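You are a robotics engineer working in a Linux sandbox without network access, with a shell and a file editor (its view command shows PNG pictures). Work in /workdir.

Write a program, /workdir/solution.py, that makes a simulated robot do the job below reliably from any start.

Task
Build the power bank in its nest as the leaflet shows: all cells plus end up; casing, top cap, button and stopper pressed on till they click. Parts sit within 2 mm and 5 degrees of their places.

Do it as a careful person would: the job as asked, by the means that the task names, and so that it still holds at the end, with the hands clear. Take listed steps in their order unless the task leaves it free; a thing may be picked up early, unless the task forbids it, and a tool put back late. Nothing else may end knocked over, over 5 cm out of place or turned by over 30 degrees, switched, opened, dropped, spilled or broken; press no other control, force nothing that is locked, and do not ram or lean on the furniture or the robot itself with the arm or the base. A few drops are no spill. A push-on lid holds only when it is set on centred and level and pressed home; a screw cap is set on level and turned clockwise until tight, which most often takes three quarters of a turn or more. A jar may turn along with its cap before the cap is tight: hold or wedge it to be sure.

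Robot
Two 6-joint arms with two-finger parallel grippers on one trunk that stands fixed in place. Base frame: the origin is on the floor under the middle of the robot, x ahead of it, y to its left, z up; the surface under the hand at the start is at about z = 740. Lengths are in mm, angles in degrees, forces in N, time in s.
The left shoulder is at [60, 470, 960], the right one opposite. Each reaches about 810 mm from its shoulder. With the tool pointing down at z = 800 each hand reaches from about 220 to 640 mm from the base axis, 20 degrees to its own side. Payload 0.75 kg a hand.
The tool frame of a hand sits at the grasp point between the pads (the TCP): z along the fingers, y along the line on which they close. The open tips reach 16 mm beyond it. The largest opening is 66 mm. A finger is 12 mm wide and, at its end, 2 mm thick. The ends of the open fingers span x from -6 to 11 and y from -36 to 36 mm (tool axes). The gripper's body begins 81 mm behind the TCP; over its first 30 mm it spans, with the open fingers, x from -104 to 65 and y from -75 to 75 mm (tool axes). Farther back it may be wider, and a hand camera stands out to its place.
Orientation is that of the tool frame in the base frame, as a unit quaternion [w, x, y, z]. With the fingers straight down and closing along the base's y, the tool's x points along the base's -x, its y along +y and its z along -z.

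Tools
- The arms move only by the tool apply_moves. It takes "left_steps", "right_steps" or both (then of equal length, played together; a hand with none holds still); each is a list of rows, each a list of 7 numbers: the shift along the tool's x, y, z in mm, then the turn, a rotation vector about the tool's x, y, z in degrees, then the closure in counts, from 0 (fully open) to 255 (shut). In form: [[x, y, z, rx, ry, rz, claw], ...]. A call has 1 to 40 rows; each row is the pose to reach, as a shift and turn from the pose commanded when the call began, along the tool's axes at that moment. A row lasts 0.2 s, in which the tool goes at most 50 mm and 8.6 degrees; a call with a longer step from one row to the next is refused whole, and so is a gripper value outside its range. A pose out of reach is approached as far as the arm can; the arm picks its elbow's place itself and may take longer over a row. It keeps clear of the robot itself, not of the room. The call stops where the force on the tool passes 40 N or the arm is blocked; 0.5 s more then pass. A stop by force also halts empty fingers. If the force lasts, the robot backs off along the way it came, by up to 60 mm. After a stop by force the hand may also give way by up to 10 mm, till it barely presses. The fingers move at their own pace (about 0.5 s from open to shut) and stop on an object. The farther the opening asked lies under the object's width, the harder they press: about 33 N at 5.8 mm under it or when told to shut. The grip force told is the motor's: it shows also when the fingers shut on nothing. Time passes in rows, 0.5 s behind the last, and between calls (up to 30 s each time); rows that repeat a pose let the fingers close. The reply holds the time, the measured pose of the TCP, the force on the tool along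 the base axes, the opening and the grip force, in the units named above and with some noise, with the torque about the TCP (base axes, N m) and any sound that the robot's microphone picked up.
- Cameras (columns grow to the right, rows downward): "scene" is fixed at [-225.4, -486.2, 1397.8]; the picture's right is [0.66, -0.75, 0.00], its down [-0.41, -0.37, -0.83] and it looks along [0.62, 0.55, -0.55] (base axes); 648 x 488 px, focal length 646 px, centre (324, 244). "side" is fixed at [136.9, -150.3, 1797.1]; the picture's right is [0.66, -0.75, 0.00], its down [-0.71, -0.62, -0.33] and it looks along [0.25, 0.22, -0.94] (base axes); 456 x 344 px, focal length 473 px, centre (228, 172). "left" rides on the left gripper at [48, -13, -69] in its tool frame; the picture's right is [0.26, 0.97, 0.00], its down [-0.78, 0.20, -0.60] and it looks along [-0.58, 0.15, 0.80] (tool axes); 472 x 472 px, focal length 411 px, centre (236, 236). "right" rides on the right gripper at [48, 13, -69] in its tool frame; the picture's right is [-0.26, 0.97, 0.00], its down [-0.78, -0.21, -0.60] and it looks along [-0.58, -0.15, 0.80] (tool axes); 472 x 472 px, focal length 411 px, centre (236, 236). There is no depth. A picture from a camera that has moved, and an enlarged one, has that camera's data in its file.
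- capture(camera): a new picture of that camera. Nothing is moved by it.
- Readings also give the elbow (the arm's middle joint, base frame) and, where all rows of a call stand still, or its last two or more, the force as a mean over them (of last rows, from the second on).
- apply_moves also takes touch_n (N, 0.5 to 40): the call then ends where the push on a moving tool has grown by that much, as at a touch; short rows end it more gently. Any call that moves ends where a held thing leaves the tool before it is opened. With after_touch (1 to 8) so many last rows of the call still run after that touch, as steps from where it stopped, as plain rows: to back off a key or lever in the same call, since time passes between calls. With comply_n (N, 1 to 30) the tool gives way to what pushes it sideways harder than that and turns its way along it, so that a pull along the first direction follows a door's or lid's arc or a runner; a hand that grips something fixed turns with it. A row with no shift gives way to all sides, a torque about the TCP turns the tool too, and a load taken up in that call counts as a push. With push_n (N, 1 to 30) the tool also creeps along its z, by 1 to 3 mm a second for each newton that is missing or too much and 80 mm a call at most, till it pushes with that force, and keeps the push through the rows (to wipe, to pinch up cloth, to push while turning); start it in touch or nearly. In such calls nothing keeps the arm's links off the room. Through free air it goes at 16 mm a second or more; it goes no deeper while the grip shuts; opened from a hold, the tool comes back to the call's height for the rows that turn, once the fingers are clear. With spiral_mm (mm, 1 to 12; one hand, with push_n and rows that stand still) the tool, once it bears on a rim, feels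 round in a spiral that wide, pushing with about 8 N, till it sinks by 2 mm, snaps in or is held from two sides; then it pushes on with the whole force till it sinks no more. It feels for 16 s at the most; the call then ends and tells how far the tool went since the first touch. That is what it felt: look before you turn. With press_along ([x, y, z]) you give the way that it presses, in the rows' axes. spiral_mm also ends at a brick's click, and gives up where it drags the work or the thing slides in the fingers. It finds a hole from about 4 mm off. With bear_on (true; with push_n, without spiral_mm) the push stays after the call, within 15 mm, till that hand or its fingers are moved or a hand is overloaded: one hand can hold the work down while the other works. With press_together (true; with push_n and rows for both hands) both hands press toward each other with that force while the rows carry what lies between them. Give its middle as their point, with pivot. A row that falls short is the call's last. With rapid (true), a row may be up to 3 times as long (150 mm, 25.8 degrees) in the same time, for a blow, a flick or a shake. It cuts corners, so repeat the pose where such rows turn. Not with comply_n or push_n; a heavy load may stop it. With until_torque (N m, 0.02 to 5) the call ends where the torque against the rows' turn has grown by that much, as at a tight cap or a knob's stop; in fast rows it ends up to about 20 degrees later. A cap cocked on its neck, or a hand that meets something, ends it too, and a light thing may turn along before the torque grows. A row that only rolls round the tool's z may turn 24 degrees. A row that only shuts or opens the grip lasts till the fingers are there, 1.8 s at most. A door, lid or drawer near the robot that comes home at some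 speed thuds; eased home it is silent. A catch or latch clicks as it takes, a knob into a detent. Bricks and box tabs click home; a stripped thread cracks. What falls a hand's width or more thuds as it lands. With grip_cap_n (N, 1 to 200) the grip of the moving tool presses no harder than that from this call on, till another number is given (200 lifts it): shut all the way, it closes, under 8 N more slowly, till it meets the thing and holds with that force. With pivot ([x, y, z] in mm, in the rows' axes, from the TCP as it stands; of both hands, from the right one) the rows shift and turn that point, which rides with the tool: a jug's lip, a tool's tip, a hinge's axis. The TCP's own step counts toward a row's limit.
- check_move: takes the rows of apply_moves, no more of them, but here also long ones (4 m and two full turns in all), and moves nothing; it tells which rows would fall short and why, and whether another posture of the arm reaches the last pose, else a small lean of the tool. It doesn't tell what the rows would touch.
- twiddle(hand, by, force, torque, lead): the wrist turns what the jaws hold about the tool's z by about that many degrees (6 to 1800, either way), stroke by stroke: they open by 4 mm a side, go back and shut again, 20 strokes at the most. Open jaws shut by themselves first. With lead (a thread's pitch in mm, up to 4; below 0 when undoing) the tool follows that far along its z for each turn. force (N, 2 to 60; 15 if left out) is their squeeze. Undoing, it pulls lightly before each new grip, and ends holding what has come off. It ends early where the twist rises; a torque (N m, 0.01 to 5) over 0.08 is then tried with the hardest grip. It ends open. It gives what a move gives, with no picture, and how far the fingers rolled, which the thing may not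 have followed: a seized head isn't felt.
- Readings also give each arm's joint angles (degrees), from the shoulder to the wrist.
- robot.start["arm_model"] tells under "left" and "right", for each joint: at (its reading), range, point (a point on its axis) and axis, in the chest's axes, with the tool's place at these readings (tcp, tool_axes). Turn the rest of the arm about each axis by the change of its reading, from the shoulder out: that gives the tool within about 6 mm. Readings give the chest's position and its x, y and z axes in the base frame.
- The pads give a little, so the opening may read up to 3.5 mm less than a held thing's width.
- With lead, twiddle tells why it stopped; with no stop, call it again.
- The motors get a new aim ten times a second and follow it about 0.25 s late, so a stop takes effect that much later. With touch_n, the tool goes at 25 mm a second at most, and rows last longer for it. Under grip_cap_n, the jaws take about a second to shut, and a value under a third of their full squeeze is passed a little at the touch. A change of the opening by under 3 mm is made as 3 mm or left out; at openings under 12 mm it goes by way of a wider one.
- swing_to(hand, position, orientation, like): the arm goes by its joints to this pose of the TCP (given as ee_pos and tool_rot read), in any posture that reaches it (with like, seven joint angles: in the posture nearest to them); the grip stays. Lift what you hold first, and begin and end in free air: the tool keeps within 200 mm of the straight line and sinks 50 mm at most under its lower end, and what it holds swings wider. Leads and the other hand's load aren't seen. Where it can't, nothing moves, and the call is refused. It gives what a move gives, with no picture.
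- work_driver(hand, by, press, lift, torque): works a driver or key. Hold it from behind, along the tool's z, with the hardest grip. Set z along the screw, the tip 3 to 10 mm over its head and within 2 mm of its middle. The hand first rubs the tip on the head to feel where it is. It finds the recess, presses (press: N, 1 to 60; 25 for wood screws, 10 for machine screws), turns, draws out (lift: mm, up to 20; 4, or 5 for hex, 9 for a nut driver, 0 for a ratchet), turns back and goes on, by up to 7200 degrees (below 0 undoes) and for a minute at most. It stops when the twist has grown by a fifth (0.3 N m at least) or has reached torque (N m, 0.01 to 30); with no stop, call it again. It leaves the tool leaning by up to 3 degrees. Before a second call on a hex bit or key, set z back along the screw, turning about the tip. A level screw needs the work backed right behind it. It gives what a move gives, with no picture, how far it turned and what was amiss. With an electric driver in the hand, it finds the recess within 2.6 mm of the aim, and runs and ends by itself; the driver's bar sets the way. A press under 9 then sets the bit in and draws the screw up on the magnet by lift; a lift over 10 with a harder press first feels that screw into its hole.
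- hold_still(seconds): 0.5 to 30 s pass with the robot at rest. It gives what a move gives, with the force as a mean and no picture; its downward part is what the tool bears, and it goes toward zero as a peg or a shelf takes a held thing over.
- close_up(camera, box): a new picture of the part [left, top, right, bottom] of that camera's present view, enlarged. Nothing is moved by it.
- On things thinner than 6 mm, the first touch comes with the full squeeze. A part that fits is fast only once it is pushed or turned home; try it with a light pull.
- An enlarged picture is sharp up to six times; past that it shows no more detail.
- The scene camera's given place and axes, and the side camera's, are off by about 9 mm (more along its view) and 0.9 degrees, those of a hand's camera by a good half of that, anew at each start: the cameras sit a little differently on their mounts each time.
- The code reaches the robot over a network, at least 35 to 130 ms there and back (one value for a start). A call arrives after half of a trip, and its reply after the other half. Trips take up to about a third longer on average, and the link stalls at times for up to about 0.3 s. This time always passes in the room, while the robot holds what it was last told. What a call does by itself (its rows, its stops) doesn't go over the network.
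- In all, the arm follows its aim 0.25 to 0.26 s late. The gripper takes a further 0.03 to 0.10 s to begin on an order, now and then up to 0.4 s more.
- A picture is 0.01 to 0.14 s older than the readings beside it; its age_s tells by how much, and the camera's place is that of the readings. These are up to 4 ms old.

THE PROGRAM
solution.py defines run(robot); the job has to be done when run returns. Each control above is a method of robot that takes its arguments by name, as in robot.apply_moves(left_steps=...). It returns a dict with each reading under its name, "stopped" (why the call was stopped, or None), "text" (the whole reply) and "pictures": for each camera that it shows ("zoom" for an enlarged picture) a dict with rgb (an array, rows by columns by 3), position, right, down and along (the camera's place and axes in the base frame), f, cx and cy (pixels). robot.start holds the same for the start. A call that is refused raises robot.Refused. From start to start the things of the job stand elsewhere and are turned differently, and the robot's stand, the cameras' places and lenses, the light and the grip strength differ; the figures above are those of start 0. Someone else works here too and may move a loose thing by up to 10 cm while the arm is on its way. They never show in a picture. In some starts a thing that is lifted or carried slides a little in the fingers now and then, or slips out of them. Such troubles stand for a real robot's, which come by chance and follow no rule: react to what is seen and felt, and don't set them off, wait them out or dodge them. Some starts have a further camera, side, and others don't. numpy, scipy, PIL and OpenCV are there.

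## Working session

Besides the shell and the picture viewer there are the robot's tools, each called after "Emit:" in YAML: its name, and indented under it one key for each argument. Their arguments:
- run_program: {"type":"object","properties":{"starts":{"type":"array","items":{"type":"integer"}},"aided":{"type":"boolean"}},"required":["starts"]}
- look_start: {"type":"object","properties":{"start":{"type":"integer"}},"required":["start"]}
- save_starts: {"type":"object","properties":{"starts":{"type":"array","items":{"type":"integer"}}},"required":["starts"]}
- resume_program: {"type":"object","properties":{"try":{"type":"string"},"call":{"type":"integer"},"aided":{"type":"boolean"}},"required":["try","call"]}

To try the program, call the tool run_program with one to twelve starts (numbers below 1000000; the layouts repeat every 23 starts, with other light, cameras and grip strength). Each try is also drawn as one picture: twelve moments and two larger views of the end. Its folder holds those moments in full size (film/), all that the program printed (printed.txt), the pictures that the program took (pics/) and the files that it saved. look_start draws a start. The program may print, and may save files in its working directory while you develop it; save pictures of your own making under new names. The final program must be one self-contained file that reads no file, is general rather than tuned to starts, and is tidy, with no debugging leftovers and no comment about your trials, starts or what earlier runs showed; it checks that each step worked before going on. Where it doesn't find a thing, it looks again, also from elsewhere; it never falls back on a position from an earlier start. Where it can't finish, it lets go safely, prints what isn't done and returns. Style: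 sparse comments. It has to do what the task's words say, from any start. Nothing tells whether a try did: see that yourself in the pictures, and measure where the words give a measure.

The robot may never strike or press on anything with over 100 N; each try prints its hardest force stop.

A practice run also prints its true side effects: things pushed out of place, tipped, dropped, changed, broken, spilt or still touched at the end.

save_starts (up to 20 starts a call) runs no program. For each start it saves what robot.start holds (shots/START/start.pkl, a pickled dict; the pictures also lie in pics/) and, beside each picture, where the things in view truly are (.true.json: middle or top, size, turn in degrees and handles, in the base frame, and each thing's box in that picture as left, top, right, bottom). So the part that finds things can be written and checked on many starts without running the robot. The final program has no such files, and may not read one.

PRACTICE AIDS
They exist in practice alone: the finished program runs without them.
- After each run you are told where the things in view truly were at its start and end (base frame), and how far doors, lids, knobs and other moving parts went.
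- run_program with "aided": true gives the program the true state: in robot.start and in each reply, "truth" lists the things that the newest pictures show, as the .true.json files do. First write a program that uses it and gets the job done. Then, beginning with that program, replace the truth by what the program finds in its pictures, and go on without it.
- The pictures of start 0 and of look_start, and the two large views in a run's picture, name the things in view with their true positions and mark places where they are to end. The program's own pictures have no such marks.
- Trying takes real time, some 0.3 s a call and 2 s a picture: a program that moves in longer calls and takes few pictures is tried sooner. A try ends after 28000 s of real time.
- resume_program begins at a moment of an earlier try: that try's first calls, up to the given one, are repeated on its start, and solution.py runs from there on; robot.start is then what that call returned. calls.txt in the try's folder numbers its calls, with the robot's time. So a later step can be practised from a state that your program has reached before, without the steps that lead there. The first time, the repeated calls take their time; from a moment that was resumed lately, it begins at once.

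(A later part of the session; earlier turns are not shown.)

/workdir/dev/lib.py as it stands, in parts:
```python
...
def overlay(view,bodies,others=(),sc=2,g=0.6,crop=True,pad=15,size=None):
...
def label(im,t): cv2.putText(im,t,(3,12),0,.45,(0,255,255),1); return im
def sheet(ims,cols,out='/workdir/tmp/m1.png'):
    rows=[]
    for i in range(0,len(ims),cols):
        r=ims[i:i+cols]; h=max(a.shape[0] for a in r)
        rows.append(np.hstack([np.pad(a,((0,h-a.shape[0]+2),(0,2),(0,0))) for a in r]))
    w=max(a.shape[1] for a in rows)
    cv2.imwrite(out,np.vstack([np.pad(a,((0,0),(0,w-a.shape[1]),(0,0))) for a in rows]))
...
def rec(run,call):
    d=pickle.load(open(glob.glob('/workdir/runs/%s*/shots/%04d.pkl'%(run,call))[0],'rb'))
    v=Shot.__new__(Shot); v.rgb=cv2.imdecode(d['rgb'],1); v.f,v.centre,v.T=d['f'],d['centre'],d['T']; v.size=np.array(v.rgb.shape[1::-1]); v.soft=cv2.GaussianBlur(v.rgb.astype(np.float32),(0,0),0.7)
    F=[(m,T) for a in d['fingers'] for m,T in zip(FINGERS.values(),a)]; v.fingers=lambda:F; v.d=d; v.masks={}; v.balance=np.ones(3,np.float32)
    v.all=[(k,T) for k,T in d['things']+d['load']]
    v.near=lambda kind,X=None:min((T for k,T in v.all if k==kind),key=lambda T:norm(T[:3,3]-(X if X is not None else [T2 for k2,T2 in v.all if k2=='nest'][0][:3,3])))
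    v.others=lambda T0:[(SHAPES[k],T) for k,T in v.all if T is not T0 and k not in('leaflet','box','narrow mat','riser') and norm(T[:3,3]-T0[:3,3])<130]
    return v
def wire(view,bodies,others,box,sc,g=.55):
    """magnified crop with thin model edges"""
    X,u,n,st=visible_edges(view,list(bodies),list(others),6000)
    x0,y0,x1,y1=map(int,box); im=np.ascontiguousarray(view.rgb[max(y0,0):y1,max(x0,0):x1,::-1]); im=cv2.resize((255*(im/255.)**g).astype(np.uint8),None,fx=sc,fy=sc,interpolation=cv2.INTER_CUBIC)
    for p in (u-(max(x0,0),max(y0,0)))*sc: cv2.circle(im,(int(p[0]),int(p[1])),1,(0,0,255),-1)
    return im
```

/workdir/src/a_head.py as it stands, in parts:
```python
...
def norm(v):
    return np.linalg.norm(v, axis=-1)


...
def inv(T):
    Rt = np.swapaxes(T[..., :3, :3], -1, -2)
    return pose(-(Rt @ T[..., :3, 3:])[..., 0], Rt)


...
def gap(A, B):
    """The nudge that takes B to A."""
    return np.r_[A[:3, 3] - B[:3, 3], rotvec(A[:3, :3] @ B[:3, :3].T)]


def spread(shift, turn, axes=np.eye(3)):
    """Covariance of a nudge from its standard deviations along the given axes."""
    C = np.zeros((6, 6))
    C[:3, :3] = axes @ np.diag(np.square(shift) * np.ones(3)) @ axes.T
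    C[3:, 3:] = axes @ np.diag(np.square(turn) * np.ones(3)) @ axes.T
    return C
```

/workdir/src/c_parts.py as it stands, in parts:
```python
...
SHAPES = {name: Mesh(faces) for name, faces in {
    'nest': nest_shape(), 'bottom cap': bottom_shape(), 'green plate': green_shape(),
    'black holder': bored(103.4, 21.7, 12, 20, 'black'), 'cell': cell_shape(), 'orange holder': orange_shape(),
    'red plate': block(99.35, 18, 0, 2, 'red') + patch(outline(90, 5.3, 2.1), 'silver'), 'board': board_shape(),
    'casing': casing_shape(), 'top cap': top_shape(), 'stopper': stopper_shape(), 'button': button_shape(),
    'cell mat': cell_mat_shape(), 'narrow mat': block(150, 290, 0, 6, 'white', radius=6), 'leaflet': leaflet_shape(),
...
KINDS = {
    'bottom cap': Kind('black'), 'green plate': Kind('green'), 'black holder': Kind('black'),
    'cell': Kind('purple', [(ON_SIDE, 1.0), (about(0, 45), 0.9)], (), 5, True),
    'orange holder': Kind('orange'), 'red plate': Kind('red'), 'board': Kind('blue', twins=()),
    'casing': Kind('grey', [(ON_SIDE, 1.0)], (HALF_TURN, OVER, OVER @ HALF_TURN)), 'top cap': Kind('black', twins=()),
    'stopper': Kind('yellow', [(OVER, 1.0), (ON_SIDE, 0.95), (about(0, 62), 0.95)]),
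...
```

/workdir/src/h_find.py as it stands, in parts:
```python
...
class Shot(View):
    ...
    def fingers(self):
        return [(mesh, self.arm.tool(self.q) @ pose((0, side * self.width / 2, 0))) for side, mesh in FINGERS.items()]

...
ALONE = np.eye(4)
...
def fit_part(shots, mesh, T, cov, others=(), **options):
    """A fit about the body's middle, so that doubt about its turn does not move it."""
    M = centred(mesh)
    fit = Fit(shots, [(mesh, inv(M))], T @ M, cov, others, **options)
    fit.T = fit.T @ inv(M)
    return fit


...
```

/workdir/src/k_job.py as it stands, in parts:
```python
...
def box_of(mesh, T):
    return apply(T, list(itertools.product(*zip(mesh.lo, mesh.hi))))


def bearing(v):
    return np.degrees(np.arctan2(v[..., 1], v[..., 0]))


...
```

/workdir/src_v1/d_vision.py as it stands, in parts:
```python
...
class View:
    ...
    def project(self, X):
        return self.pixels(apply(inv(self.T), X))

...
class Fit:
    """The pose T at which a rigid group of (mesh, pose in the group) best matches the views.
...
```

```bash
cd /workdir; grep "^\[" runs/029_start22/log.txt | awk -F'[][]' '$2>=540 && $2<=830' | grep -v "stack\|locate" | cut -c1-170 | head -90
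```

```text
[544] SEEN board z [ 0.1 -0.  -0.1 -0.2] xy [[0.1, 0.2], [0.2, -0.2]] TRUE [490, 74, 829] yaw 90 tilt 0
[544] BUILT board 11 sim 849 real 1141 cpu 76 mem 993
[544] PICK casing right cost 6.4 ASIDE [348. 144. 740.] at [54.5  7.  77.8] z [ 0.    0.69 -0.72] 15.1 15.1
[555] PUT casing
[563] PICK casing left cost 2.6 last at [ 0.   0.  65.3] z [-0.26  0.   -0.97] 42.4 42.4
[580] LOOK casing h [87.  86.2 88.1 87.4] off [[0.3, 0.7], [2.7, 1.2]]
[591] DIP
[595] LOOK casing h [74.8 75.4 71.3 71.8] off [[1.3, 1.2], [-1.3, -0.8]]
[598] LOOK casing h [82.4 83.1 79.  79.6] off [[1.1, 1.1], [-0.9, -0.7]]
[604] DIP
[608] LOOK casing h [70.2 71.  69.3 70.2] off [[-0.7, -0.7], [-1.6, -1.6]]
[608] ENTERED casing 75 [70.2 71.  69.3 70.2] low 0.0
[615] LOOK casing h [16.4 16.8 16.4 16.8] off [[-0.7, -0.5], [-1.7, -2.7]]
[625] DIP
[628] LOOK casing h [11.7 11.6  8.9  8.8] off [[-0.6, -0.1], [-0.2, -2.2]]
[628] ENTERED casing 14 [11.7 11.6  8.9  8.8] low 0.0
[639] DIP
[643] LOOK casing h [10.6  9.4  9.8  8.6] off [[-0.1, 0.5], [1.7, -0.9]]
[646] LOOK casing h [12.7 11.6 12.1 11. ] off [[0.2, 0.9], [1.7, -1.3]]
[657] DIP
[661] LOOK casing h [9.2 9.4 9.  9.1] off [[-0.2, -0.3], [-1.1, -0.5]]
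[664] LOOK casing h [10.  10.1 10.  10.2] off [[-1.2, -1.4], [-1.3, -0.8]]
[675] DIP
[679] LOOK casing h [10.7  9.3 10.4  9. ] off [[0.7, 1.3], [2.0, -0.6]]
[682] LOOK casing h [10.9  9.6 11.3 10. ] off [[-0.4, 0.2], [2.0, -0.8]]
[693] DIP
[697] LOOK casing h [10.2 10.4  8.8  9. ] off [[0.1, 0.1], [-1.0, -0.6]]
[700] LOOK casing h [12.  12.1 11.  11.1] off [[-0.9, -0.9], [-0.7, -0.4]]
[711] DIP
[715] LOOK casing h [ 9.4 10.8 10.3 11.6] off [[-0.5, -0.2], [-1.4, -2.8]]
[718] LOOK casing h [10.  11.4 11.2 12.7] off [[-1.4, -1.1], [-1.9, -3.2]]
[729] DIP
[733] LOOK casing h [9.  7.5 7.9 6.4] off [[0.8, 1.2], [2.4, 0.8]]
[736] LOOK casing h [12.6 12.1 13.4 12.8] off [[-0.3, -0.0], [0.5, -0.7]]
[747] DIP
[751] LOOK casing h [10.1  9.6  9.4  8.9] off [[0.5, 0.8], [0.2, -1.2]]
[754] LOOK casing h [12.8 12.2 12.2 11.6] off [[0.4, 0.7], [0.6, -0.9]]
[764] DIP
[768] LOOK casing h [9.4 9.4 9.  9.1] off [[-0.1, -0.1], [-0.9, -0.9]]
[771] LOOK casing h [10.2 10.3 10.  10. ] off [[0.3, 0.2], [-1.0, -0.7]]
[782] DIP
[786] LOOK casing h [9.7 9.6 8.9 8.9] off [[0.1, 0.3], [-0.1, -1.1]]
[789] LOOK casing h [11.7 11.6 11.2 11.2] off [[-0.8, -0.5], [0.2, -0.9]]
[800] DIP
[806] PUT casing
[818] AUDIT 11
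```

```bash
cd /workdir; ls runs/029_start13/shots | tr '\n' ' ' | cut -c1-1500; cat > dev/v.py <<'E'
import sys; sys.path.insert(0,'/workdir/dev')
from lib import *
run=sys.argv[1]; kinds=sys.argv[2].split(','); calls=[int(c) for c in sys.argv[3].split(',')]; size=int(sys.argv[4]) if len(sys.argv)>4 else 480
ims=[]
for c in calls:
    v=rec(run,c); B=[(SHAPES[k],v.near(k)) for k in kinds]
    O=[(SHAPES[k],T) for k,T in v.all if k not in('leaflet','box','narrow mat','riser') and all(T is not b[1] for b in B) and norm(T[:3,3]-B[0][1][:3,3])<130]+v.fingers()
    ims.append(label(overlay(v,B,O,size=size,pad=25),'%d %s'%(c,v.d['arm'])))
sheet(ims,int(sys.argv[5]) if len(sys.argv)>5 else 2)
E
OMP_NUM_THREADS=1 timeout 60 python3 dev/v.py 029_start13 "casing,bottom cap" 565,566,764,765 640
```

```text
0005.pkl 0006.pkl 0008.pkl 0009.pkl 0011.pkl 0012.pkl 0014.pkl 0015.pkl 0017.pkl 0018.pkl 0020.pkl 0021.pkl 0023.pkl 0025.pkl 0027.pkl 0030.pkl 0032.pkl 0034.pkl 0036.pkl 0038.pkl 0041.pkl 0043.pkl 0045.pkl 0047.pkl 0049.pkl 0051.pkl 0053.pkl 0056.pkl 0058.pkl 0064.pkl 0066.pkl 0070.pkl 0071.pkl 0074.pkl 0075.pkl 0081.pkl 0082.pkl 0085.pkl 0087.pkl 0093.pkl 0095.pkl 0099.pkl 0100.pkl 0111.pkl 0112.pkl 0123.pkl 0124.pkl 0135.pkl 0136.pkl 0139.pkl 0141.pkl 0149.pkl 0151.pkl 0155.pkl 0156.pkl 0170.pkl 0171.pkl 0175.pkl 0176.pkl 0179.pkl 0181.pkl 0187.pkl 0190.pkl 0194.pkl 0195.pkl 0205.pkl 0206.pkl 0210.pkl 0212.pkl 0219.pkl 0221.pkl 0225.pkl 0226.pkl 0236.pkl 0237.pkl 0240.pkl 0242.pkl 0247.pkl 0249.pkl 0253.pkl 0254.pkl 0263.pkl 0264.pkl 0267.pkl 0269.pkl 0274.pkl 0276.pkl 0280.pkl 0281.pkl 0288.pkl 0289.pkl 0292.pkl 0294.pkl 0300.pkl 0302.pkl 0306.pkl 0307.pkl 0315.pkl 0316.pkl 0319.pkl 0321.pkl 0328.pkl 0331.pkl 0335.pkl 0336.pkl 0341.pkl 0342.pkl 0347.pkl 0348.pkl 0350.pkl 0352.pkl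 0357.pkl 0362.pkl 0364.pkl 0367.pkl 0368.pkl 0370.pkl 0371.pkl 0373.pkl 0374.pkl 0376.pkl 0377.pkl 0379.pkl 0380.pkl 0382.pkl 0383.pkl 0385.pkl 0387.pkl 0396.pkl 0398.pkl 0401.pkl 0402.pkl 0404.pkl 0405.pkl 0407.pkl 0408.pkl 0410.pkl 0411.pkl 0413.pkl 0414.pkl 0416.pkl 0417.pkl 0419.pkl 0421.pkl 0423.pkl 0429.pkl 0431.pkl 0435.pkl 0436.pkl 0440.pkl 0441.pkl 0443.pkl 0444.pkl 0448.pkl 0449.pkl 0453.pkl 0454.pkl 0457.pkl 0459.pkl 0466.pkl 0468.pkl 0472.pkl 0473.pkl 0482.pkl 0483.pkl 0487.pkl 0488.p
```

View /workdir/tmp/m1.png

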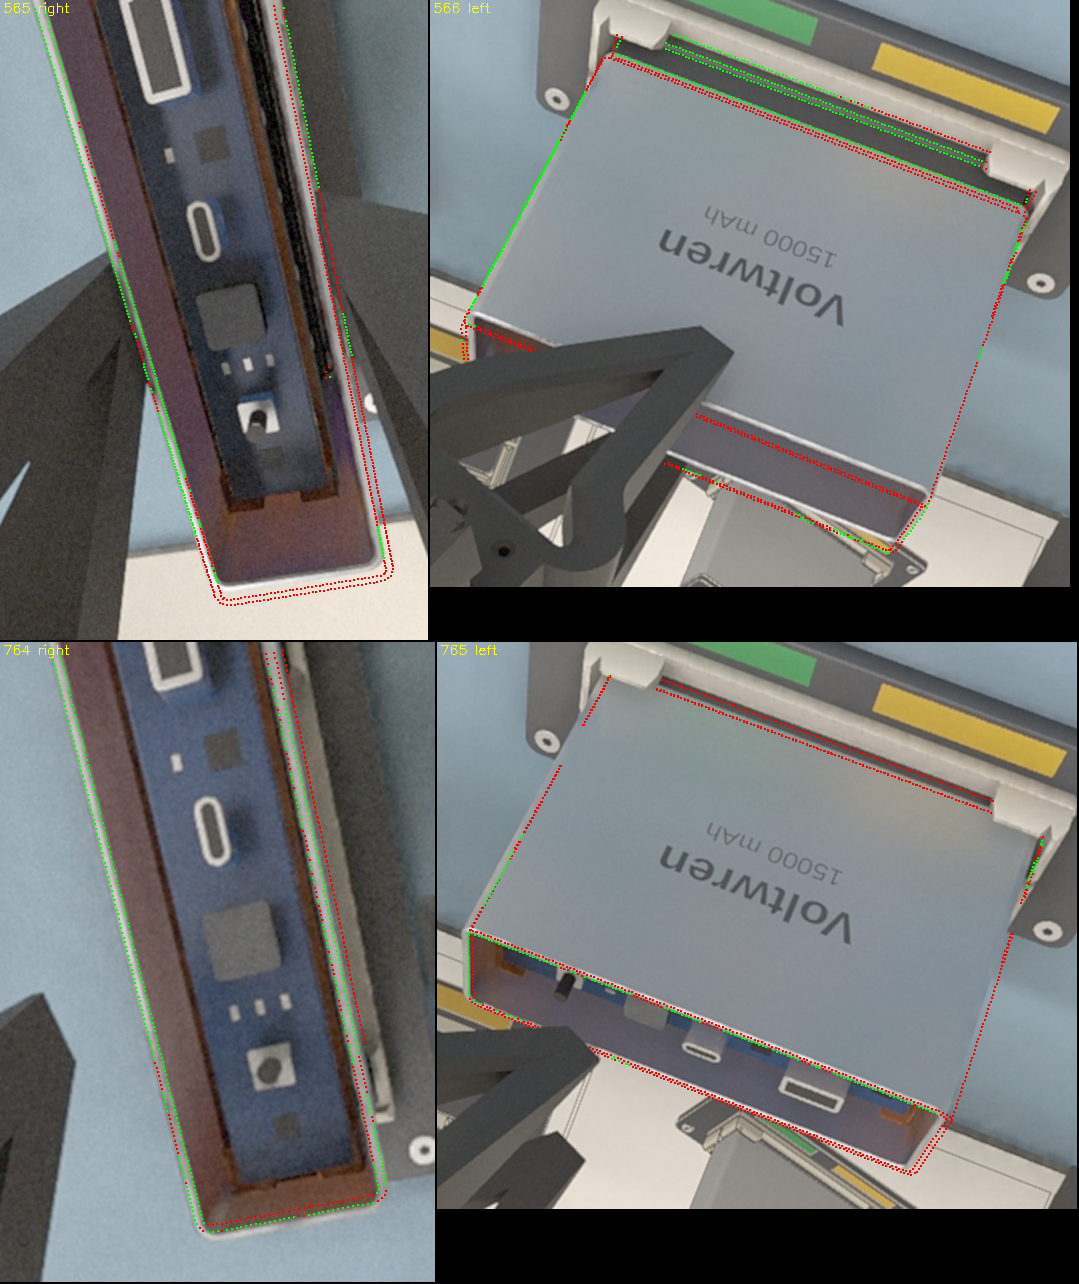

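```bash
cd /workdir; grep "^\[" runs/029_start13/log.txt | awk -F'[][]' '$2>=508 && $2<=570' | grep "stack\|locate" | cut -c1-190; cat > dev/t42.py <<'E'
import sys; sys.path.insert(0,'/workdir/dev')
from lib import *
run='029_start13'
for calls in ((528,529),(534,535),(541,542),(565,566),(764,765)):
    V=[rec(run,c) for c in calls]; T=V[1].near('casing'); O=V[1].others(T)
    for name,vs in (('own',V[:1]),('side',V[1:]),('both',V)):
        for k in (1,3):
            f=fit_part(vs,SHAPES['casing'],T,spread(k,k*.7),O,rounds=6)
            print(calls,name,k,'s%.2f n%d'%(f.score,f.points),gap(f.T,T).round(1))
E
OMP_NUM_THREADS=1 timeout 100 python3 dev/t42.py
```

```text
[511] locate casing s0.53 n430 moved [-0.5  0.7  0.7  0.5  0.8  0.2] [348.6  48.6 781.7] yaw 90.2 tilt 1.0 TRUE [351, 49, 781] yaw 91 tilt 0
[522] locate casing s0.59 n337 moved [-1.4 -0.3 -0.2 -0.2  1.  -1.2] [350.1  47.5 804. ] yaw 90.2 tilt 0.3 TRUE [352, 48, 803] yaw 91 tilt 0
[524] locate casing s0.45 n334 moved [ 1.2  0.1  0.4 -0.5 -0.8  0.1] [514.6 -33.9 900.8] yaw 90.4 tilt 1.3 TRUE [516, -34, 900] yaw 91 tilt 1
[524] stack bottom cap s0.22 n145 moved [ 1.2  0.4 -0.  -0.   0.1  0.3] [488.1 -26.1 755.5] yaw 90.7 tilt 0.1 TRUE [490, -25, 755] yaw -90 tilt 0
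[529] stack bottom cap s0.29 n337 moved [ 0.8 -0.2 -3.5 -0.  -0.9 -0.2] [488.9 -26.3 752. ] yaw 90.4 tilt 0.9 TRUE [490, -25, 755] yaw -90 tilt 0
[529] stack bottom cap s0.33 n611 moved [-0.1 -0.1  0.7 -0.  -0.7 -0.4] [487.9 -26.2 756.2] yaw 90.2 tilt 0.7 TRUE [490, -25, 755] yaw -90 tilt 0
[529] locate casing s0.40 n585 moved [-0.8 -0.2  1.8 -0.   1.2  0.3] [489.7 -25.4 888.5] yaw 91.1 tilt 1.2 TRUE [492, -25, 886] yaw 91 tilt 1
[535] stack bottom cap s0.26 n460 moved [ 0.2 -0.7  1.2  0.1 -0.8 -0. ] [488.1 -26.9 756.7] yaw 90.2 tilt 0.8 TRUE [490, -25, 755] yaw -90 tilt 0
[535] locate casing s0.42 n581 moved [ 0.  -0.7  0.3 -0.1  0.1 -0.2] [488.6 -26.9 864. ] yaw 89.9 tilt 1.1 TRUE [491, -25, 861] yaw 90 tilt 1
[542] stack bottom cap s0.26 n422 moved [-1.4  0.8 -0.2 -0.2 -0.   0.1] [486.7 -26.  755.3] yaw 90.3 tilt 0.2 TRUE [490, -25, 755] yaw -90 tilt 0
[542] locate casing s0.39 n583 moved [-1.3 -0.1 -0.3  0.2  0.7  0.2] [487.4 -27.3 811. ] yaw 90.3 tilt 0.9 TRUE [490, -26, 807] yaw 90 tilt 0
[551] stack bottom cap s0.23 n395 moved [-0.1  0.2 -0.1 -0.  -0.  -0.7] [486.6 -25.8 755.4] yaw 89.6 tilt 0.0 TRUE [490, -25, 755] yaw -90 tilt 0
[551] locate casing s0.35 n596 moved [-0.  -0.5 -0.2 -0.2  0.1 -0.2] [487.4 -27.5 803.9] yaw 89.8 tilt 2.1 TRUE [490, -26, 801] yaw 90 tilt 1
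[566] stack bottom cap s0.27 n403 moved [ 1.5  0.6  0.8 -0.   0.1  0.3] [488.1 -25.3 756.3] yaw 89.9 tilt 0.1 TRUE [490, -25, 755] yaw -90 tilt 0
[566] locate casing s0.38 n606 moved [ 0.5 -0.2  0.1 -0.4 -0.4  0.1] [490.  -26.1 804.3] yaw 89.7 tilt 2.6 TRUE [493, -24, 802] yaw 90 tilt 1
[569] stack bottom cap s0.31 n374 moved [ 0.1  0.2  0.9 -0.  -0.4 -0.1] [488.2 -25.1 756.4] yaw 89.7 tilt 0.4 TRUE [490, -25, 755] yaw -90 tilt 0
[569] locate casing s0.39 n610 moved [-0.  -0.3  0.  -0.1  0.1 -0.1] [489.1 -26.7 805.3] yaw 89.3 tilt 2.9 TRUE [492, -25, 803] yaw 90 tilt 2
(528, 529) own 1 s0.52 n321 [-1.2 -0.  -0.1  0.1  0.8 -0. ]
(528, 529) own 3 s0.54 n321 [-1.2 -0.  -0.1  0.1  0.8 -0. ]
(528, 529) side 1 s0.57 n269 [-1.1 -0.4 -1.7 -0.1  0.2 -0.2]
(528, 529) side 3 s0.57 n270 [-1.3 -0.4 -1.7 -0.1  0.3 -0.3]
(528, 529) both 1 s0.48 n592 [-1.5 -0.4 -1.6 -0.1  1.   0. ]
(528, 529) both 3 s0.46 n593 [-1.6 -0.4 -1.6 -0.1  1.   0.1]
(534, 535) own 1 s0.51 n317 [-0.5 -0.2 -3.  -0.6 -0.3 -0.1]
(534, 535) own 3 s0.49 n319 [-0.5 -1.1 -3.  -0.4 -0.3 -0.2]
(534, 535) side 1 s0.54 n270 [-0.5 -0.8 -3.1 -0.1 -0.5 -0.4]
(534, 535) side 3 s0.55 n269 [-0.4 -0.8 -3.1 -0.1 -0.7 -0.5]
(534, 535) both 1 s0.50 n590 [-0.6 -0.8 -3.1 -0.1 -0.3 -0.3]
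(534, 535) both 3 s0.50 n590 [-0.6 -0.8 -3.1 -0.1 -0.3 -0.2]
(541, 542) own 1 s0.51 n289 [-0.5  0.4 -2.8  0.2 -0.4 -0.1]
(541, 542) own 3 s0.46 n289 [-0.8  0.4 -2.8  0.2 -0.2 -0.1]
(541, 542) side 1 s0.51 n295 [-1.1 -0.3 -3.5  0.1 -0.2 -0.1]
(541, 542) side 3 s0.51 n296 [-1.  -0.3 -3.6  0.1 -0.2 -0.2]
(541, 542) both 1 s0.45 n588 [-1.2 -0.4 -3.5  0.   0.  -0.1]
(541, 542) both 3 s0.47 n588 [-1.1 -0.3 -3.5  0.  -0.  -0.1]
(565, 566) own 1 s0.47 n292 [-0.3  0.2 -2.5 -0.1 -0.5 -0.1]
(565, 566) own 3 s0.47 n291 [-0.1  0.  -2.6 -0.3 -0.6 -0.1]
(565, 566) side 1 s0.49 n323 [ 0.5 -0.2 -2.8 -0.4 -1.3 -0.1]
(565, 566) side 3 s0.49 n327 [ 0.6 -0.2 -2.8 -0.4 -1.4 -0.2]
(565, 566) both 1 s0.47 n615 [ 0.6 -0.2 -2.9 -0.4 -1.2 -0.1]
(565, 566) both 3 s0.48 n616 [ 0.6 -0.2 -2.9 -0.4 -1.2 -0.1]
(764, 765) own 1 s0.59 n246 [ 0.1 -1.   0.9  0.1  0.  -0.1]
(764, 765) own 3 s0.58 n246 [ 0.5 -1.1  1.  -0.  -0.3 -0.1]
(764, 765) side 1 s0.48 n358 [-1.  -1.7 -0.5 -0.1  0.4  0. ]
(764, 765) side 3 s0.48 n363 [-0.9 -1.8 -0.6 -0.1  0.5 -0. ]
(764, 765) both 1 s0.50 n605 [-0.9 -1.7 -0.6 -0.1  0.5 -0. ]
(764, 765) both 3 s0.50 n605 [-0.9 -1.7 -0.6 -0.1  0.5 -0. ]
```

```bash
cd /workdir; cat > dev/v2.py <<'E'
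import sys; sys.path.insert(0,'/workdir/dev')
from lib import *
# overlay of everything near the nest
run=sys.argv[1]; calls=[int(c) for c in sys.argv[2].split(',')]; size=int(sys.argv[3]); ims=[]
for c in calls:
    v=rec(run,c); N=v.near('nest'); 
    B=[(SHAPES[k],T) for k,T in v.all if k in (*KINDS,'nest') and norm((T[:3,3]-N[:3,3])[:2])<62]
    ims.append(label(overlay(v,B,v.fingers(),size=size,pad=25),'%d %s'%(c,v.d['arm'])))
sheet(ims,int(sys.argv[4]) if len(sys.argv)>4 else 2)
E
OMP_NUM_THREADS=1 timeout 60 python3 dev/v2.py 029_start13 524,529 800
```

```text
(no output)
```

View /workdir/tmp/m1.png

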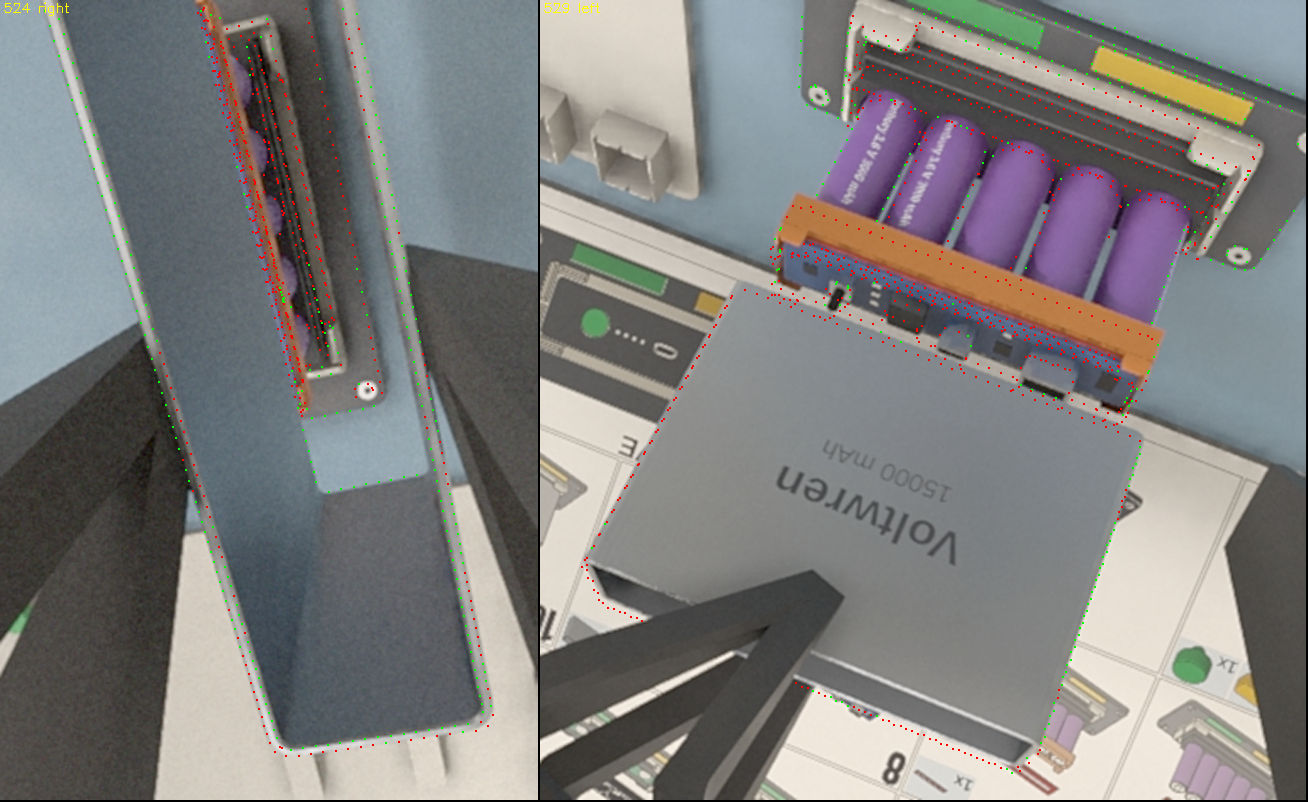

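```bash
cd /workdir; cat > dev/t43.py <<'E'
import sys; sys.path.insert(0,'/workdir/dev')
from lib import *
v=rec('029_start13',529); N=v.near('nest')
f=Fit([v],[(SHAPES['nest'],ALONE)],N,spread(1.5,.4),[(SHAPES[k],T) for k,T in v.all if k in KINDS]+v.fingers()); print(f.score,gap(f.T,N))
v.T=N@inv(f.T)@v.T
B=[(k,T) for k,T in v.all if k in (*KINDS,'nest') and norm((T[:3,3]-N[:3,3])[:2])<62]
for k,T in B:
    O=[(SHAPES[a],b) for a,b in B if b is not T]+v.fingers()
    g=fit_part([v],SHAPES[k],T,spread((1,1,1),.5),O)
    print(k,(inv(N)@T)[:3,3].round(2),'yaw %.1f'%bearing((inv(N)@T)[:3,0]),'s%.2f n%d'%(g.score,g.points),(inv(N)@g.T)[:3,3].round(2))
print(v.size)
u=v.project(box_of(SHAPES['nest'],N)); 
im=wire(v,[(SHAPES[k],T) for k,T in B],v.fingers(),(u[:,0].min(),u[:,1].min(),u[:,0].max(),u[:,1].max()+190),2)
cv2.imwrite('/workdir/tmp/m1.png',im); print(im.shape)
E
OMP_NUM_THREADS=1 timeout 60 python3 dev/t43.py
```

```text
0.4953367604907735 [ 0.18  0.17 -0.05  0.01  0.09 -0.01]
bottom cap [0.08 1.64 0.  ] yaw -178.8 s0.66 n203 [ 0.18  0.39 -1.11]
green plate [-0.31  2.23  4.  ] yaw -178.6 s0.00 n0 [-0.31  2.23  4.  ]
black holder [-0.11  3.07  6.  ] yaw 0.8 s0.23 n257 [0.72 1.81 4.25]
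cell [-40.64   2.63   6.6 ] yaw -59.2 s0.69 n28 [-40.23   2.68   6.6 ]
cell [-20.86   1.23   6.6 ] yaw -14.2 s0.73 n28 [-19.95   1.21   6.6 ]
cell [0.87 2.85 6.6 ] yaw -14.2 s0.00 n0 [0.87 2.85 6.6 ]
cell [20.71  6.72  6.6 ] yaw -14.2 s0.53 n54 [21.54  6.01  6.6 ]
cell [40.96  4.05  6.6 ] yaw 15.8 s0.58 n55 [41.29  4.16  6.6 ]
orange holder [-0.13  2.96 63.6 ] yaw 0.9 s0.40 n176 [ 0.2   1.17 60.5 ]
red plate [-0.22  3.11 73.85] yaw 1.0 s0.00 n0 [-0.19  1.15 70.99]
board [ 0.15  2.34 75.95] yaw 1.0 s0.34 n354 [-0.03  0.98 73.01]
nest [0. 0. 0.] yaw 0.0 s0.51 n289 [-0.04 -0.07  0.05]
casing [-0.96  3.27 95.64] yaw -178.6 s0.56 n271 [-0.39  1.83 93.95]
[472 472]
(740, 616, 3)
```

View /workdir/tmp/m1.png

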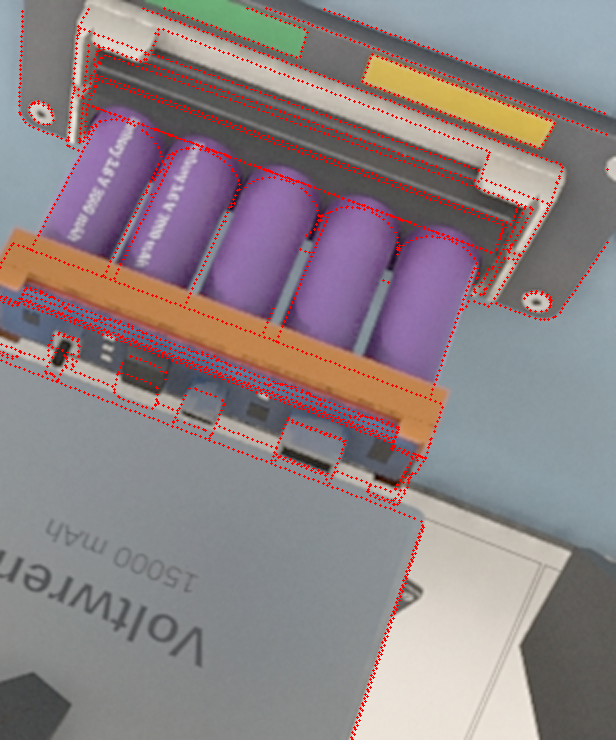

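```bash
cd /workdir; awk '/^\[348\] PICK/,/^\[362\]/' runs/029_start13/log.txt | cut -c1-200 | head -24; echo ...; awk '/^\[383\] (PICK|STOCK)/,/^\[396\]/' runs/029_start13/log.txt | grep -v STOCK | cut -c1-200 | head -22; echo; grep "^\[" runs/029_start22/log.txt | awk -F'[][]' '$2>=405 && $2<=505' | grep -v "stack\|STOCK" | cut -c1-170
```

```text
[348] PICK red plate right cost 2.7 last at [ 0.   0.  -0.8] z [ 0.34 -0.   -0.94] 32.0 32.0
   349 t543 r n7 [507.2, -230.0, 848.7] F [7.6, 3.4, -1.5] w 66.0 0.0 
[350] locate red plate s0.88 n488 moved [ 0.2 -0.1  1.1  1.2  0.  -0.1] [ 503.5 -246.8  755.1] yaw 89.5 tilt 1.2 TRUE [508, -245, 754] yaw -90 tilt 0
   351 t545 r n6 [507.2, -261.3, 787.2] F [0.8, 0.6, 2.0] w 66.0 0.0 
   353 t546 r n1 [507.2, -261.2, 787.3] F [-1.1, 0.1, -0.8] w 31.9 0.1 
   354 t548 r n5 [506.3, -254.2, 765.3] F [-4.5, -1.9, 1.7] w 31.9 0.1 
   355 t549 r n1 [506.8, -254.2, 765.4] F [-1.0, -0.1, -0.4] w 18.3 3.4 {'grip_cap_n': 5}
   356 t551 r n5 [507.7, -253.9, 789.7] F [0.4, 0.4, -2.8] w 18.3 3.6 
[357] locate red plate s0.84 n480 moved [ 0.   0.4  0.8 -1.1  0.9 -0.2] [ 504.5 -246.1  779.8] yaw 89.8 tilt 0.7 TRUE [509, -246, 778] yaw -90 tilt 2
   358 t554 r n11 [533.5, -72.3, 849.7] F [1.2, 0.6, 1.0] w 0.0 15.8  EXTRA stopped in row 9 (right hand): the held thing left the tool; the commanded pose is now the measured one
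[358] TROUBLE Trouble('the arm was stopped: stopped in row 9 (right hand): the held thing left the tool; the commanded pose is now the measured one') in ['approach', 'travel', 'follow', 'send']
   359 t554 r n0 [533.5, -72.3, 849.8] F [-2.9, -1.8, -1.5] w 0.0 15.5 
[359] TROUBLE Lost('the red plate has slipped out') in ['deliver']
   360 t558 r n15 [257.9, -428.9, 990.0] F [2.6, 0.8, 0.6] w 66.0 0.1 
   361 t560 l n5 [393.3, 10.0, 878.6] F [-3.4, 5.0, 0.5] w 66.0 0.0 
   363 t562 l n4 [419.7, -15.2, 902.7] F [-2.4, 2.9, 1.8] w 66.0 0.1 
[364] AUDIT 9
   365 t566 l n18 [272.0, 463.4, 996.0] F [4.2, -0.6, 0.8] w 66.0 0.0 
   366 t569 r n12 [448.7, -133.1, 989.0] F [-6.2, -4.9, -2.5] w 66.0 0.0 
   369 t571 l n7 [450.0, 467.9, 994.2] F [-6.1, -0.1, -2.5] w 66.0 0.0 
   372 t574 l n7 [460.8, 312.0, 995.4] F [-5.9, 1.9, -2.2] w 66.0 0.2 
   375 t576 l n8 [445.9, 144.1, 995.6] F [-6.5, 5.3, -2.9] w 66.0 0.0 
   378 t578 l n7 [273.9, 92.6, 998.2] F [4.2, -6.7, 1.8] w 66.0 0.1 
   381 t580 l n7 [272.6, 278.5, 996.2] F [4.3, -2.7, 1.3] w 66.0 0.1 
...
[383] PICK red plate right cost 4.4 last at [26.  0.  0.] z [ 0.5  -0.   -0.87] 32.0 32.0
   384 t588 r n14 [532.3, -126.5, 842.1] F [-6.9, -3.5, 1.1] w 66.0 0.1 
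[385] locate red plate s0.89 n482 moved [ 0.2  0.1  1.3  1.2 -0.  -0.5] [ 533.7 -155.9  748.6] yaw 93.4 tilt 2.0 TRUE [538, -154, 747] yaw -86 tilt 0
   386 t590 r n6 [535.3, -151.0, 779.7] F [1.0, 0.8, 2.1] w 66.0 0.0 
   388 t592 r n1 [534.5, -151.8, 779.0] F [-2.4, -0.8, -0.2] w 51.1 0.1 
   389 t594 r n6 [534.0, -138.5, 758.5] F [-5.8, -2.8, 1.8] w 33.2 0.2 
   390 t594 r n1 [534.8, -138.1, 759.0] F [-2.5, -1.8, -0.2] w 33.2 0.0 
   391 t595 r n1 [534.9, -138.1, 759.0] F [2.2, 1.0, -0.8] w 33.2 0.2 
   392 t596 r n1 [535.0, -139.5, 758.3] F [-0.4, -0.1, -1.0] w 33.2 0.1 
   393 t597 r n1 [535.2, -139.4, 759.2] F [-2.6, -1.3, -0.3] w 20.1 0.1 {'grip_cap_n': 5}
   394 t599 r n5 [534.8, -138.9, 785.0] F [4.0, 3.1, -3.0] w 0.0 17.9 
[394] TROUBLE Lost('the red plate has slipped out') in ['deliver']
   395 t603 r n16 [408.8, -24.3, 901.0] F [1.4, 0.4, 1.5] w 66.0 0.1 
   397 t605 r n4 [419.3, -52.6, 908.0] F [4.8, 5.4, -0.2] w 66.0 0.0 
[398] AUDIT 9
   399 t608 l n9 [230.9, 404.9, 993.9] F [3.0, -1.6, 1.2] w 66.0 0.0 
   400 t611 r n13 [406.1, -72.5, 987.7] F [-6.5, -7.5, -3.1] w 66.0 0.0 
   403 t613 l n7 [414.5, 409.3, 994.8] F [-5.1, 0.2, -1.5] w 66.0 0.0 
   406 t615 l n8 [422.6, 251.9, 994.4] F [-5.0, 3.4, -2.1] w 66.0 0.1 
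   409 t618 l n8 [406.2, 84.8, 993.5] F [-5.6, 7.4, -2.8] w 66.0 0.1 
   412 t620 l n7 [235.8, 32.5, 994.5] F [3.3, -8.0, 1.7] w 66.0 0.1 
   415 t622 l n8 [231.9, 220.2, 995.3] F [2.8, -4.0, 1.5] w 66.0 0.1 

[407] locate red plate s0.50 n778 moved [-0.   0.  -0.9 -0.3 -0.5 -0.2] [493.3  76.2 827.5] yaw -89.9 tilt 0.3 TRUE [490, 73, 825] yaw -90 tilt 1
[407] LOOK red plate h [2.4 2.4 2.9 2.9] off [[0.2, 0.3], [0.5, -0.2]]
[407] ENTERED red plate 4.75 [2.4 2.4 2.9 2.9] low 1.8
[408] LOWERED red plate [1.6 1.5 1.6 1.5]
[413] SEEN red plate z [-0.3  0.1  0.2  0.5] xy [[1.0, 0.4], [1.1, -0.3]] TRUE [490, 74, 823] yaw -90 tilt 0
[413] BUILT red plate 10 sim 671 real 883 cpu 53 mem 661
[413] PICK board right cost 9.6 ASIDE [ 532. -320.  740.] at [0.  0.  1.3] z [-0.17  0.   -0.98] 32.3 32.3
[416] locate board s0.85 n561 moved [ 0.   0.3  0.3  0.5 -0.1  0.2] [ 455.4 -142.2  758.8] yaw -89.8 tilt 0.5 TRUE [452, -145, 758] yaw -90 tilt 0
[416] locate board s0.64 n559 moved [   0.     0.3   -0.3   -1.1   -0.2 -179.8] [ 455.4 -142.2  758.2] yaw 90.3 tilt 0.7 TRUE [452, -145, 758] yaw -90 tilt 0
[422] TROUBLE Lost('the board has slipped out') in ['deliver']
[426] AUDIT 10
[445] PICK board right cost 9.6 ASIDE [ 532. -320.  740.] at [0.  0.  1.3] z [-0.17  0.   -0.98] 32.3 32.3
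[447] locate board s0.84 n476 moved [-0.2  0.   1.   0.4  0.7  0.2] [ 456.9 -142.4  758.8] yaw -89.4 tilt 0.4 TRUE [454, -145, 758] yaw -90 tilt 0
[447] locate board s0.59 n464 moved [  -0.2   -0.     0.3    1.3   -0.8 -179.8] [ 456.9 -142.4  758.1] yaw 90.6 tilt 0.4 TRUE [454, -145, 758] yaw -90 tilt 0
[455] locate board s0.75 n376 moved [ 0.2 -0.2  0.2  0.1  1.2 -0.1] [ 456.9 -142.5  782.3] yaw -88.9 tilt 1.2 TRUE [454, -145, 782] yaw -89 tilt 1
[455] PUT board
[457] locate board s0.55 n374 moved [-0.   0.1 -0.1  0.1 -0.1 -0.1] [ 532.3 -321.2  769.6] yaw 104.7 tilt 0.1 TRUE [529, -324, 770] yaw 105 tilt 1
[462] PICK board right cost 5.9 last at [-12.    0.    3.6] z [ 0.64 -0.   -0.77] 32.3 32.3
[464] locate board s0.69 n522 moved [ 0.9  0.   0.8 -0.5 -0.8  0.1] [ 533.5 -319.9  746.3] yaw 105.1 tilt 1.0 TRUE [529, -323, 745] yaw 105 tilt 0
[464] locate board s0.54 n509 moved [   0.9    0.2    1.4    0.4   -1.8 -179.9] [ 533.5 -319.7  746.9] yaw -74.9 tilt 1.2 TRUE [529, -323, 745] yaw 105 tilt 0
[470] ABANDON
[478] AUDIT 10
[502] EXAMINED button [468.5  -7.5 745.8] yaw 3.5 tilt 0.0 TRUE [466, -10, 746] yaw -51 tilt 0
[502] PICK board right cost 6.6 last at [-12.    0.    3.6] z [ 0.64 -0.   -0.77] 32.3 32.3
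[504] locate board s0.63 n432 moved [ 0.2 -0.4  1.4 -0.8  1.7  0.5] [ 510.3 -279.7  749.2] yaw 104.6 tilt 3.7 TRUE [507, -282, 749] yaw 104 tilt 4
[504] locate board s0.40 n417 moved [   0.2   -0.5    0.9    5.4   14.3 -179.2] [ 510.3 -279.9  748.6] yaw -75.6 tilt 4.9 TRUE [507, -282, 749] yaw 104 tilt 4
```

```bash
cd /workdir; awk '/^\[413\] PICK/,/^\[422\] TROUBLE/' runs/029_start22/log.txt | grep -v "^\[" | cut -c1-200; echo;  awk '/^\[445\] PICK/,/^\[455\] PUT/' runs/029_start22/log.txt | grep -v "^\[" | cut -c1-200; echo; awk '/^\[462\] PICK/,/^\[478\]/' runs/029_start22/log.txt | grep -v "^\[" | cut -c1-200;  awk '/^\[502\] PICK/,/^\[520\]/' runs/029_start22/log.txt | grep -v "^\[" | cut -c1-200 | head -12; grep -h "grip_cap_n': 5" runs/02[0-9]_*/log.txt | cut -c1-120 | tail -30
```

```text
   414 t677 l n12 [248.2, 420.8, 992.8] F [3.6, -0.3, 1.3] w 66.0 0.0 
   415 t679 r n8 [452.9, -119.4, 846.5] F [7.0, 6.1, -1.5] w 66.0 0.0 
   417 t681 r n6 [453.9, -158.0, 794.1] F [1.3, 1.4, 2.7] w 66.0 0.0 
   419 t683 r n1 [453.0, -158.6, 793.4] F [-0.8, 0.0, -0.6] w 50.0 0.0 
   420 t684 r n5 [453.4, -154.2, 771.4] F [-5.0, -3.7, 2.4] w 32.0 0.0 
   421 t686 r n1 [453.6, -154.4, 771.4] F [0.6, -1.0, 0.2] w 19.2 0.1 {'grip_cap_n': 5}
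   422 t687 r n5 [453.3, -154.3, 795.3] F [-0.1, -0.5, -4.7] w 0.0 15.5 

   446 t717 r n13 [452.3, -118.8, 846.2] F [-5.4, -4.7, 0.9] w 66.0 0.0 
   448 t719 r n6 [455.2, -158.2, 794.4] F [2.5, 0.6, 2.3] w 66.0 0.0 
   450 t720 r n1 [455.2, -158.2, 794.2] F [1.9, 1.4, -0.1] w 48.0 0.0 
   451 t722 r n5 [454.7, -154.1, 771.8] F [-5.4, -4.4, 1.4] w 33.2 0.1 
   452 t723 r n1 [454.1, -154.9, 771.0] F [-2.6, -2.9, -0.6] w 33.2 0.1 
   453 t724 r n1 [454.5, -154.6, 771.2] F [1.7, 2.0, 0.0] w 18.4 3.7 {'grip_cap_n': 5}
   454 t726 r n5 [454.3, -154.7, 794.4] F [-0.9, 0.1, -3.7] w 18.4 4.1 

   463 t746 r n31 [539.1, -348.4, 844.0] F [-4.1, 0.1, 1.7] w 66.0 0.1 
   465 t748 r n6 [541.7, -361.4, 778.1] F [-6.7, -0.3, 2.5] w 66.0 0.0 
   467 t750 r n1 [541.6, -361.8, 777.9] F [-0.1, 0.1, -0.3] w 51.0 0.1 
   468 t752 r n5 [538.0, -347.0, 759.3] F [2.2, 0.0, 1.6] w 33.0 0.1 
   469 t753 r n1 [537.4, -346.9, 759.2] F [-1.3, 0.1, 1.1] w 17.6 2.2 {'grip_cap_n': 5}
   470 t755 r n5 [536.0, -346.9, 781.3] F [6.9, -0.1, -4.1] w 6.0 7.7 
   471 t757 r n6 [517.2, -306.2, 788.1] F [-3.0, -0.7, 1.9] w 6.0 7.6 
   472 t758 r n6 [515.3, -306.5, 762.9] F [-6.3, -1.0, 3.3] w 6.0 7.1 
   473 t760 r n1 [515.4, -306.4, 762.8] F [-2.3, -0.1, -0.7] w 26.0 0.1 
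   474 t761 r n5 [514.8, -306.6, 785.0] F [6.4, 0.2, -3.8] w 26.0 0.0 
   475 t764 l n9 [401.9, 98.1, 890.0] F [-3.6, 4.7, -0.5] w 66.0 0.0 
   477 t766 l n5 [449.8, 78.0, 919.9] F [-6.1, 5.2, -1.4] w 66.0 0.1 
   503 t808 r n15 [512.1, -313.6, 843.6] F [-7.0, -1.0, 1.5] w 66.0 0.0 
   505 t810 r n6 [519.1, -323.4, 778.6] F [-5.8, 0.1, 3.0] w 66.0 0.1 
   507 t812 r n1 [519.3, -323.7, 779.1] F [-2.1, -0.6, -0.8] w 54.0 0.0 
   508 t813 r n6 [518.3, -307.5, 762.0] F [-5.0, -0.9, 2.6] w 33.0 0.0 
   509 t814 r n1 [515.1, -306.2, 759.2] F [-1.2, -0.6, -0.7] w 33.0 0.0 
   510 t815 r n1 [516.0, -306.7, 760.1] F [-2.2, 0.3, 0.1] w 33.0 0.0 
   511 t816 r n1 [516.9, -306.8, 760.6] F [2.5, -1.3, -1.5] w 20.0 0.1 {'grip_cap_n': 5}
   512 t818 r n5 [515.5, -307.2, 783.7] F [5.5, -0.1, -4.4] w 18.4 4.1 
   514 t822 l n19 [248.7, 423.1, 991.5] F [4.2, -1.4, 1.3] w 66.0 0.1 
   515 t826 r n16 [517.5, 39.1, 869.8] F [3.2, 2.2, 1.0] w 18.4 3.5 
   517 t828 r n4 [492.9, 47.8, 859.9] F [11.3, 9.3, -1.6] w 18.4 3.6 
   518 t829 r n3 [491.9, 47.2, 852.9] F [2.0, 2.1, 1.4] w 18.4 4.0 
   87 t152/188 l n1 [391.0, 225.2, 765.7] F [0.6, -0.7, -0.8] w 21.4 7.0 {'grip_cap_n': 5}  
   447 t548/793 r n1 [507.4, -253.0, 765.3] F [-5.0, -0.9, 2.3] w 18.0 7.2 {'grip_cap_n': 5}  
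   487 t587/848 r n1 [450.2, -254.0, 764.8] F [1.2, 0.2, -0.9] w 18.3 3.3 {'grip_cap_n': 5}  
   89 t150/192 l n1 [390.0, 305.8, 765.4] F [-0.5, 0.0, 0.1] w 21.3 7.0 {'grip_cap_n': 5}  
   353 t482/659 r n1 [506.5, -152.0, 765.2] F [-0.2, 0.4, -0.1] w 18.2 8.2 {'grip_cap_n': 5}  
   419 t548/797 r n1 [450.0, -132.9, 772.3] F [-1.9, -2.2, 1.2] w 3.0 7.2 {'grip_cap_n': 5}  
   437 t586/841 l n1 [360.4, 28.7, 761.8] F [-2.7, 6.6, -0.4] w 0.0 19.4 {'grip_cap_n': 5}  
   91 t178 l n1 [389.8, 227.4, 764.4] F [-3.1, 2.5, -0.5] w 21.7 5.5 {'grip_cap_n': 5}
   355 t549 r n1 [506.8, -254.2, 765.4] F [-1.0, -0.1, -0.4] w 18.3 3.4 {'grip_cap_n': 5}
   393 t597 r n1 [535.2, -139.4, 759.2] F [-2.6, -1.3, -0.3] w 20.1 0.1 {'grip_cap_n': 5}
   427 t642 r n1 [535.4, -135.2, 758.7] F [0.3, -0.1, -1.2] w 18.3 3.3 {'grip_cap_n': 5}
   464 t681 r n1 [450.6, -252.9, 765.2] F [2.6, -0.1, 0.6] w 18.3 4.1 {'grip_cap_n': 5}
   92 t186 l n1 [383.7, 327.9, 766.1] F [-0.3, 0.3, 0.5] w 21.6 5.9 {'grip_cap_n': 5}
   392 t648 r n1 [511.8, -169.5, 768.4] F [2.4, 1.2, -0.2] w 18.0 6.4 {'grip_cap_n': 5}
   421 t686 r n1 [453.6, -154.4, 771.4] F [0.6, -1.0, 0.2] w 19.2 0.1 {'grip_cap_n': 5}
   453 t724 r n1 [454.5, -154.6, 771.2] F [1.7, 2.0, 0.0] w 18.4 3.7 {'grip_cap_n': 5}
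   469 t753 r n1 [537.4, -346.9, 759.2] F [-1.3, 0.1, 1.1] w 17.6 2.2 {'grip_cap_n': 5}
   511 t816 r n1 [516.9, -306.8, 760.6] F [2.5, -1.3, -1.5] w 20.0 0.1 {'grip_cap_n': 5}
```

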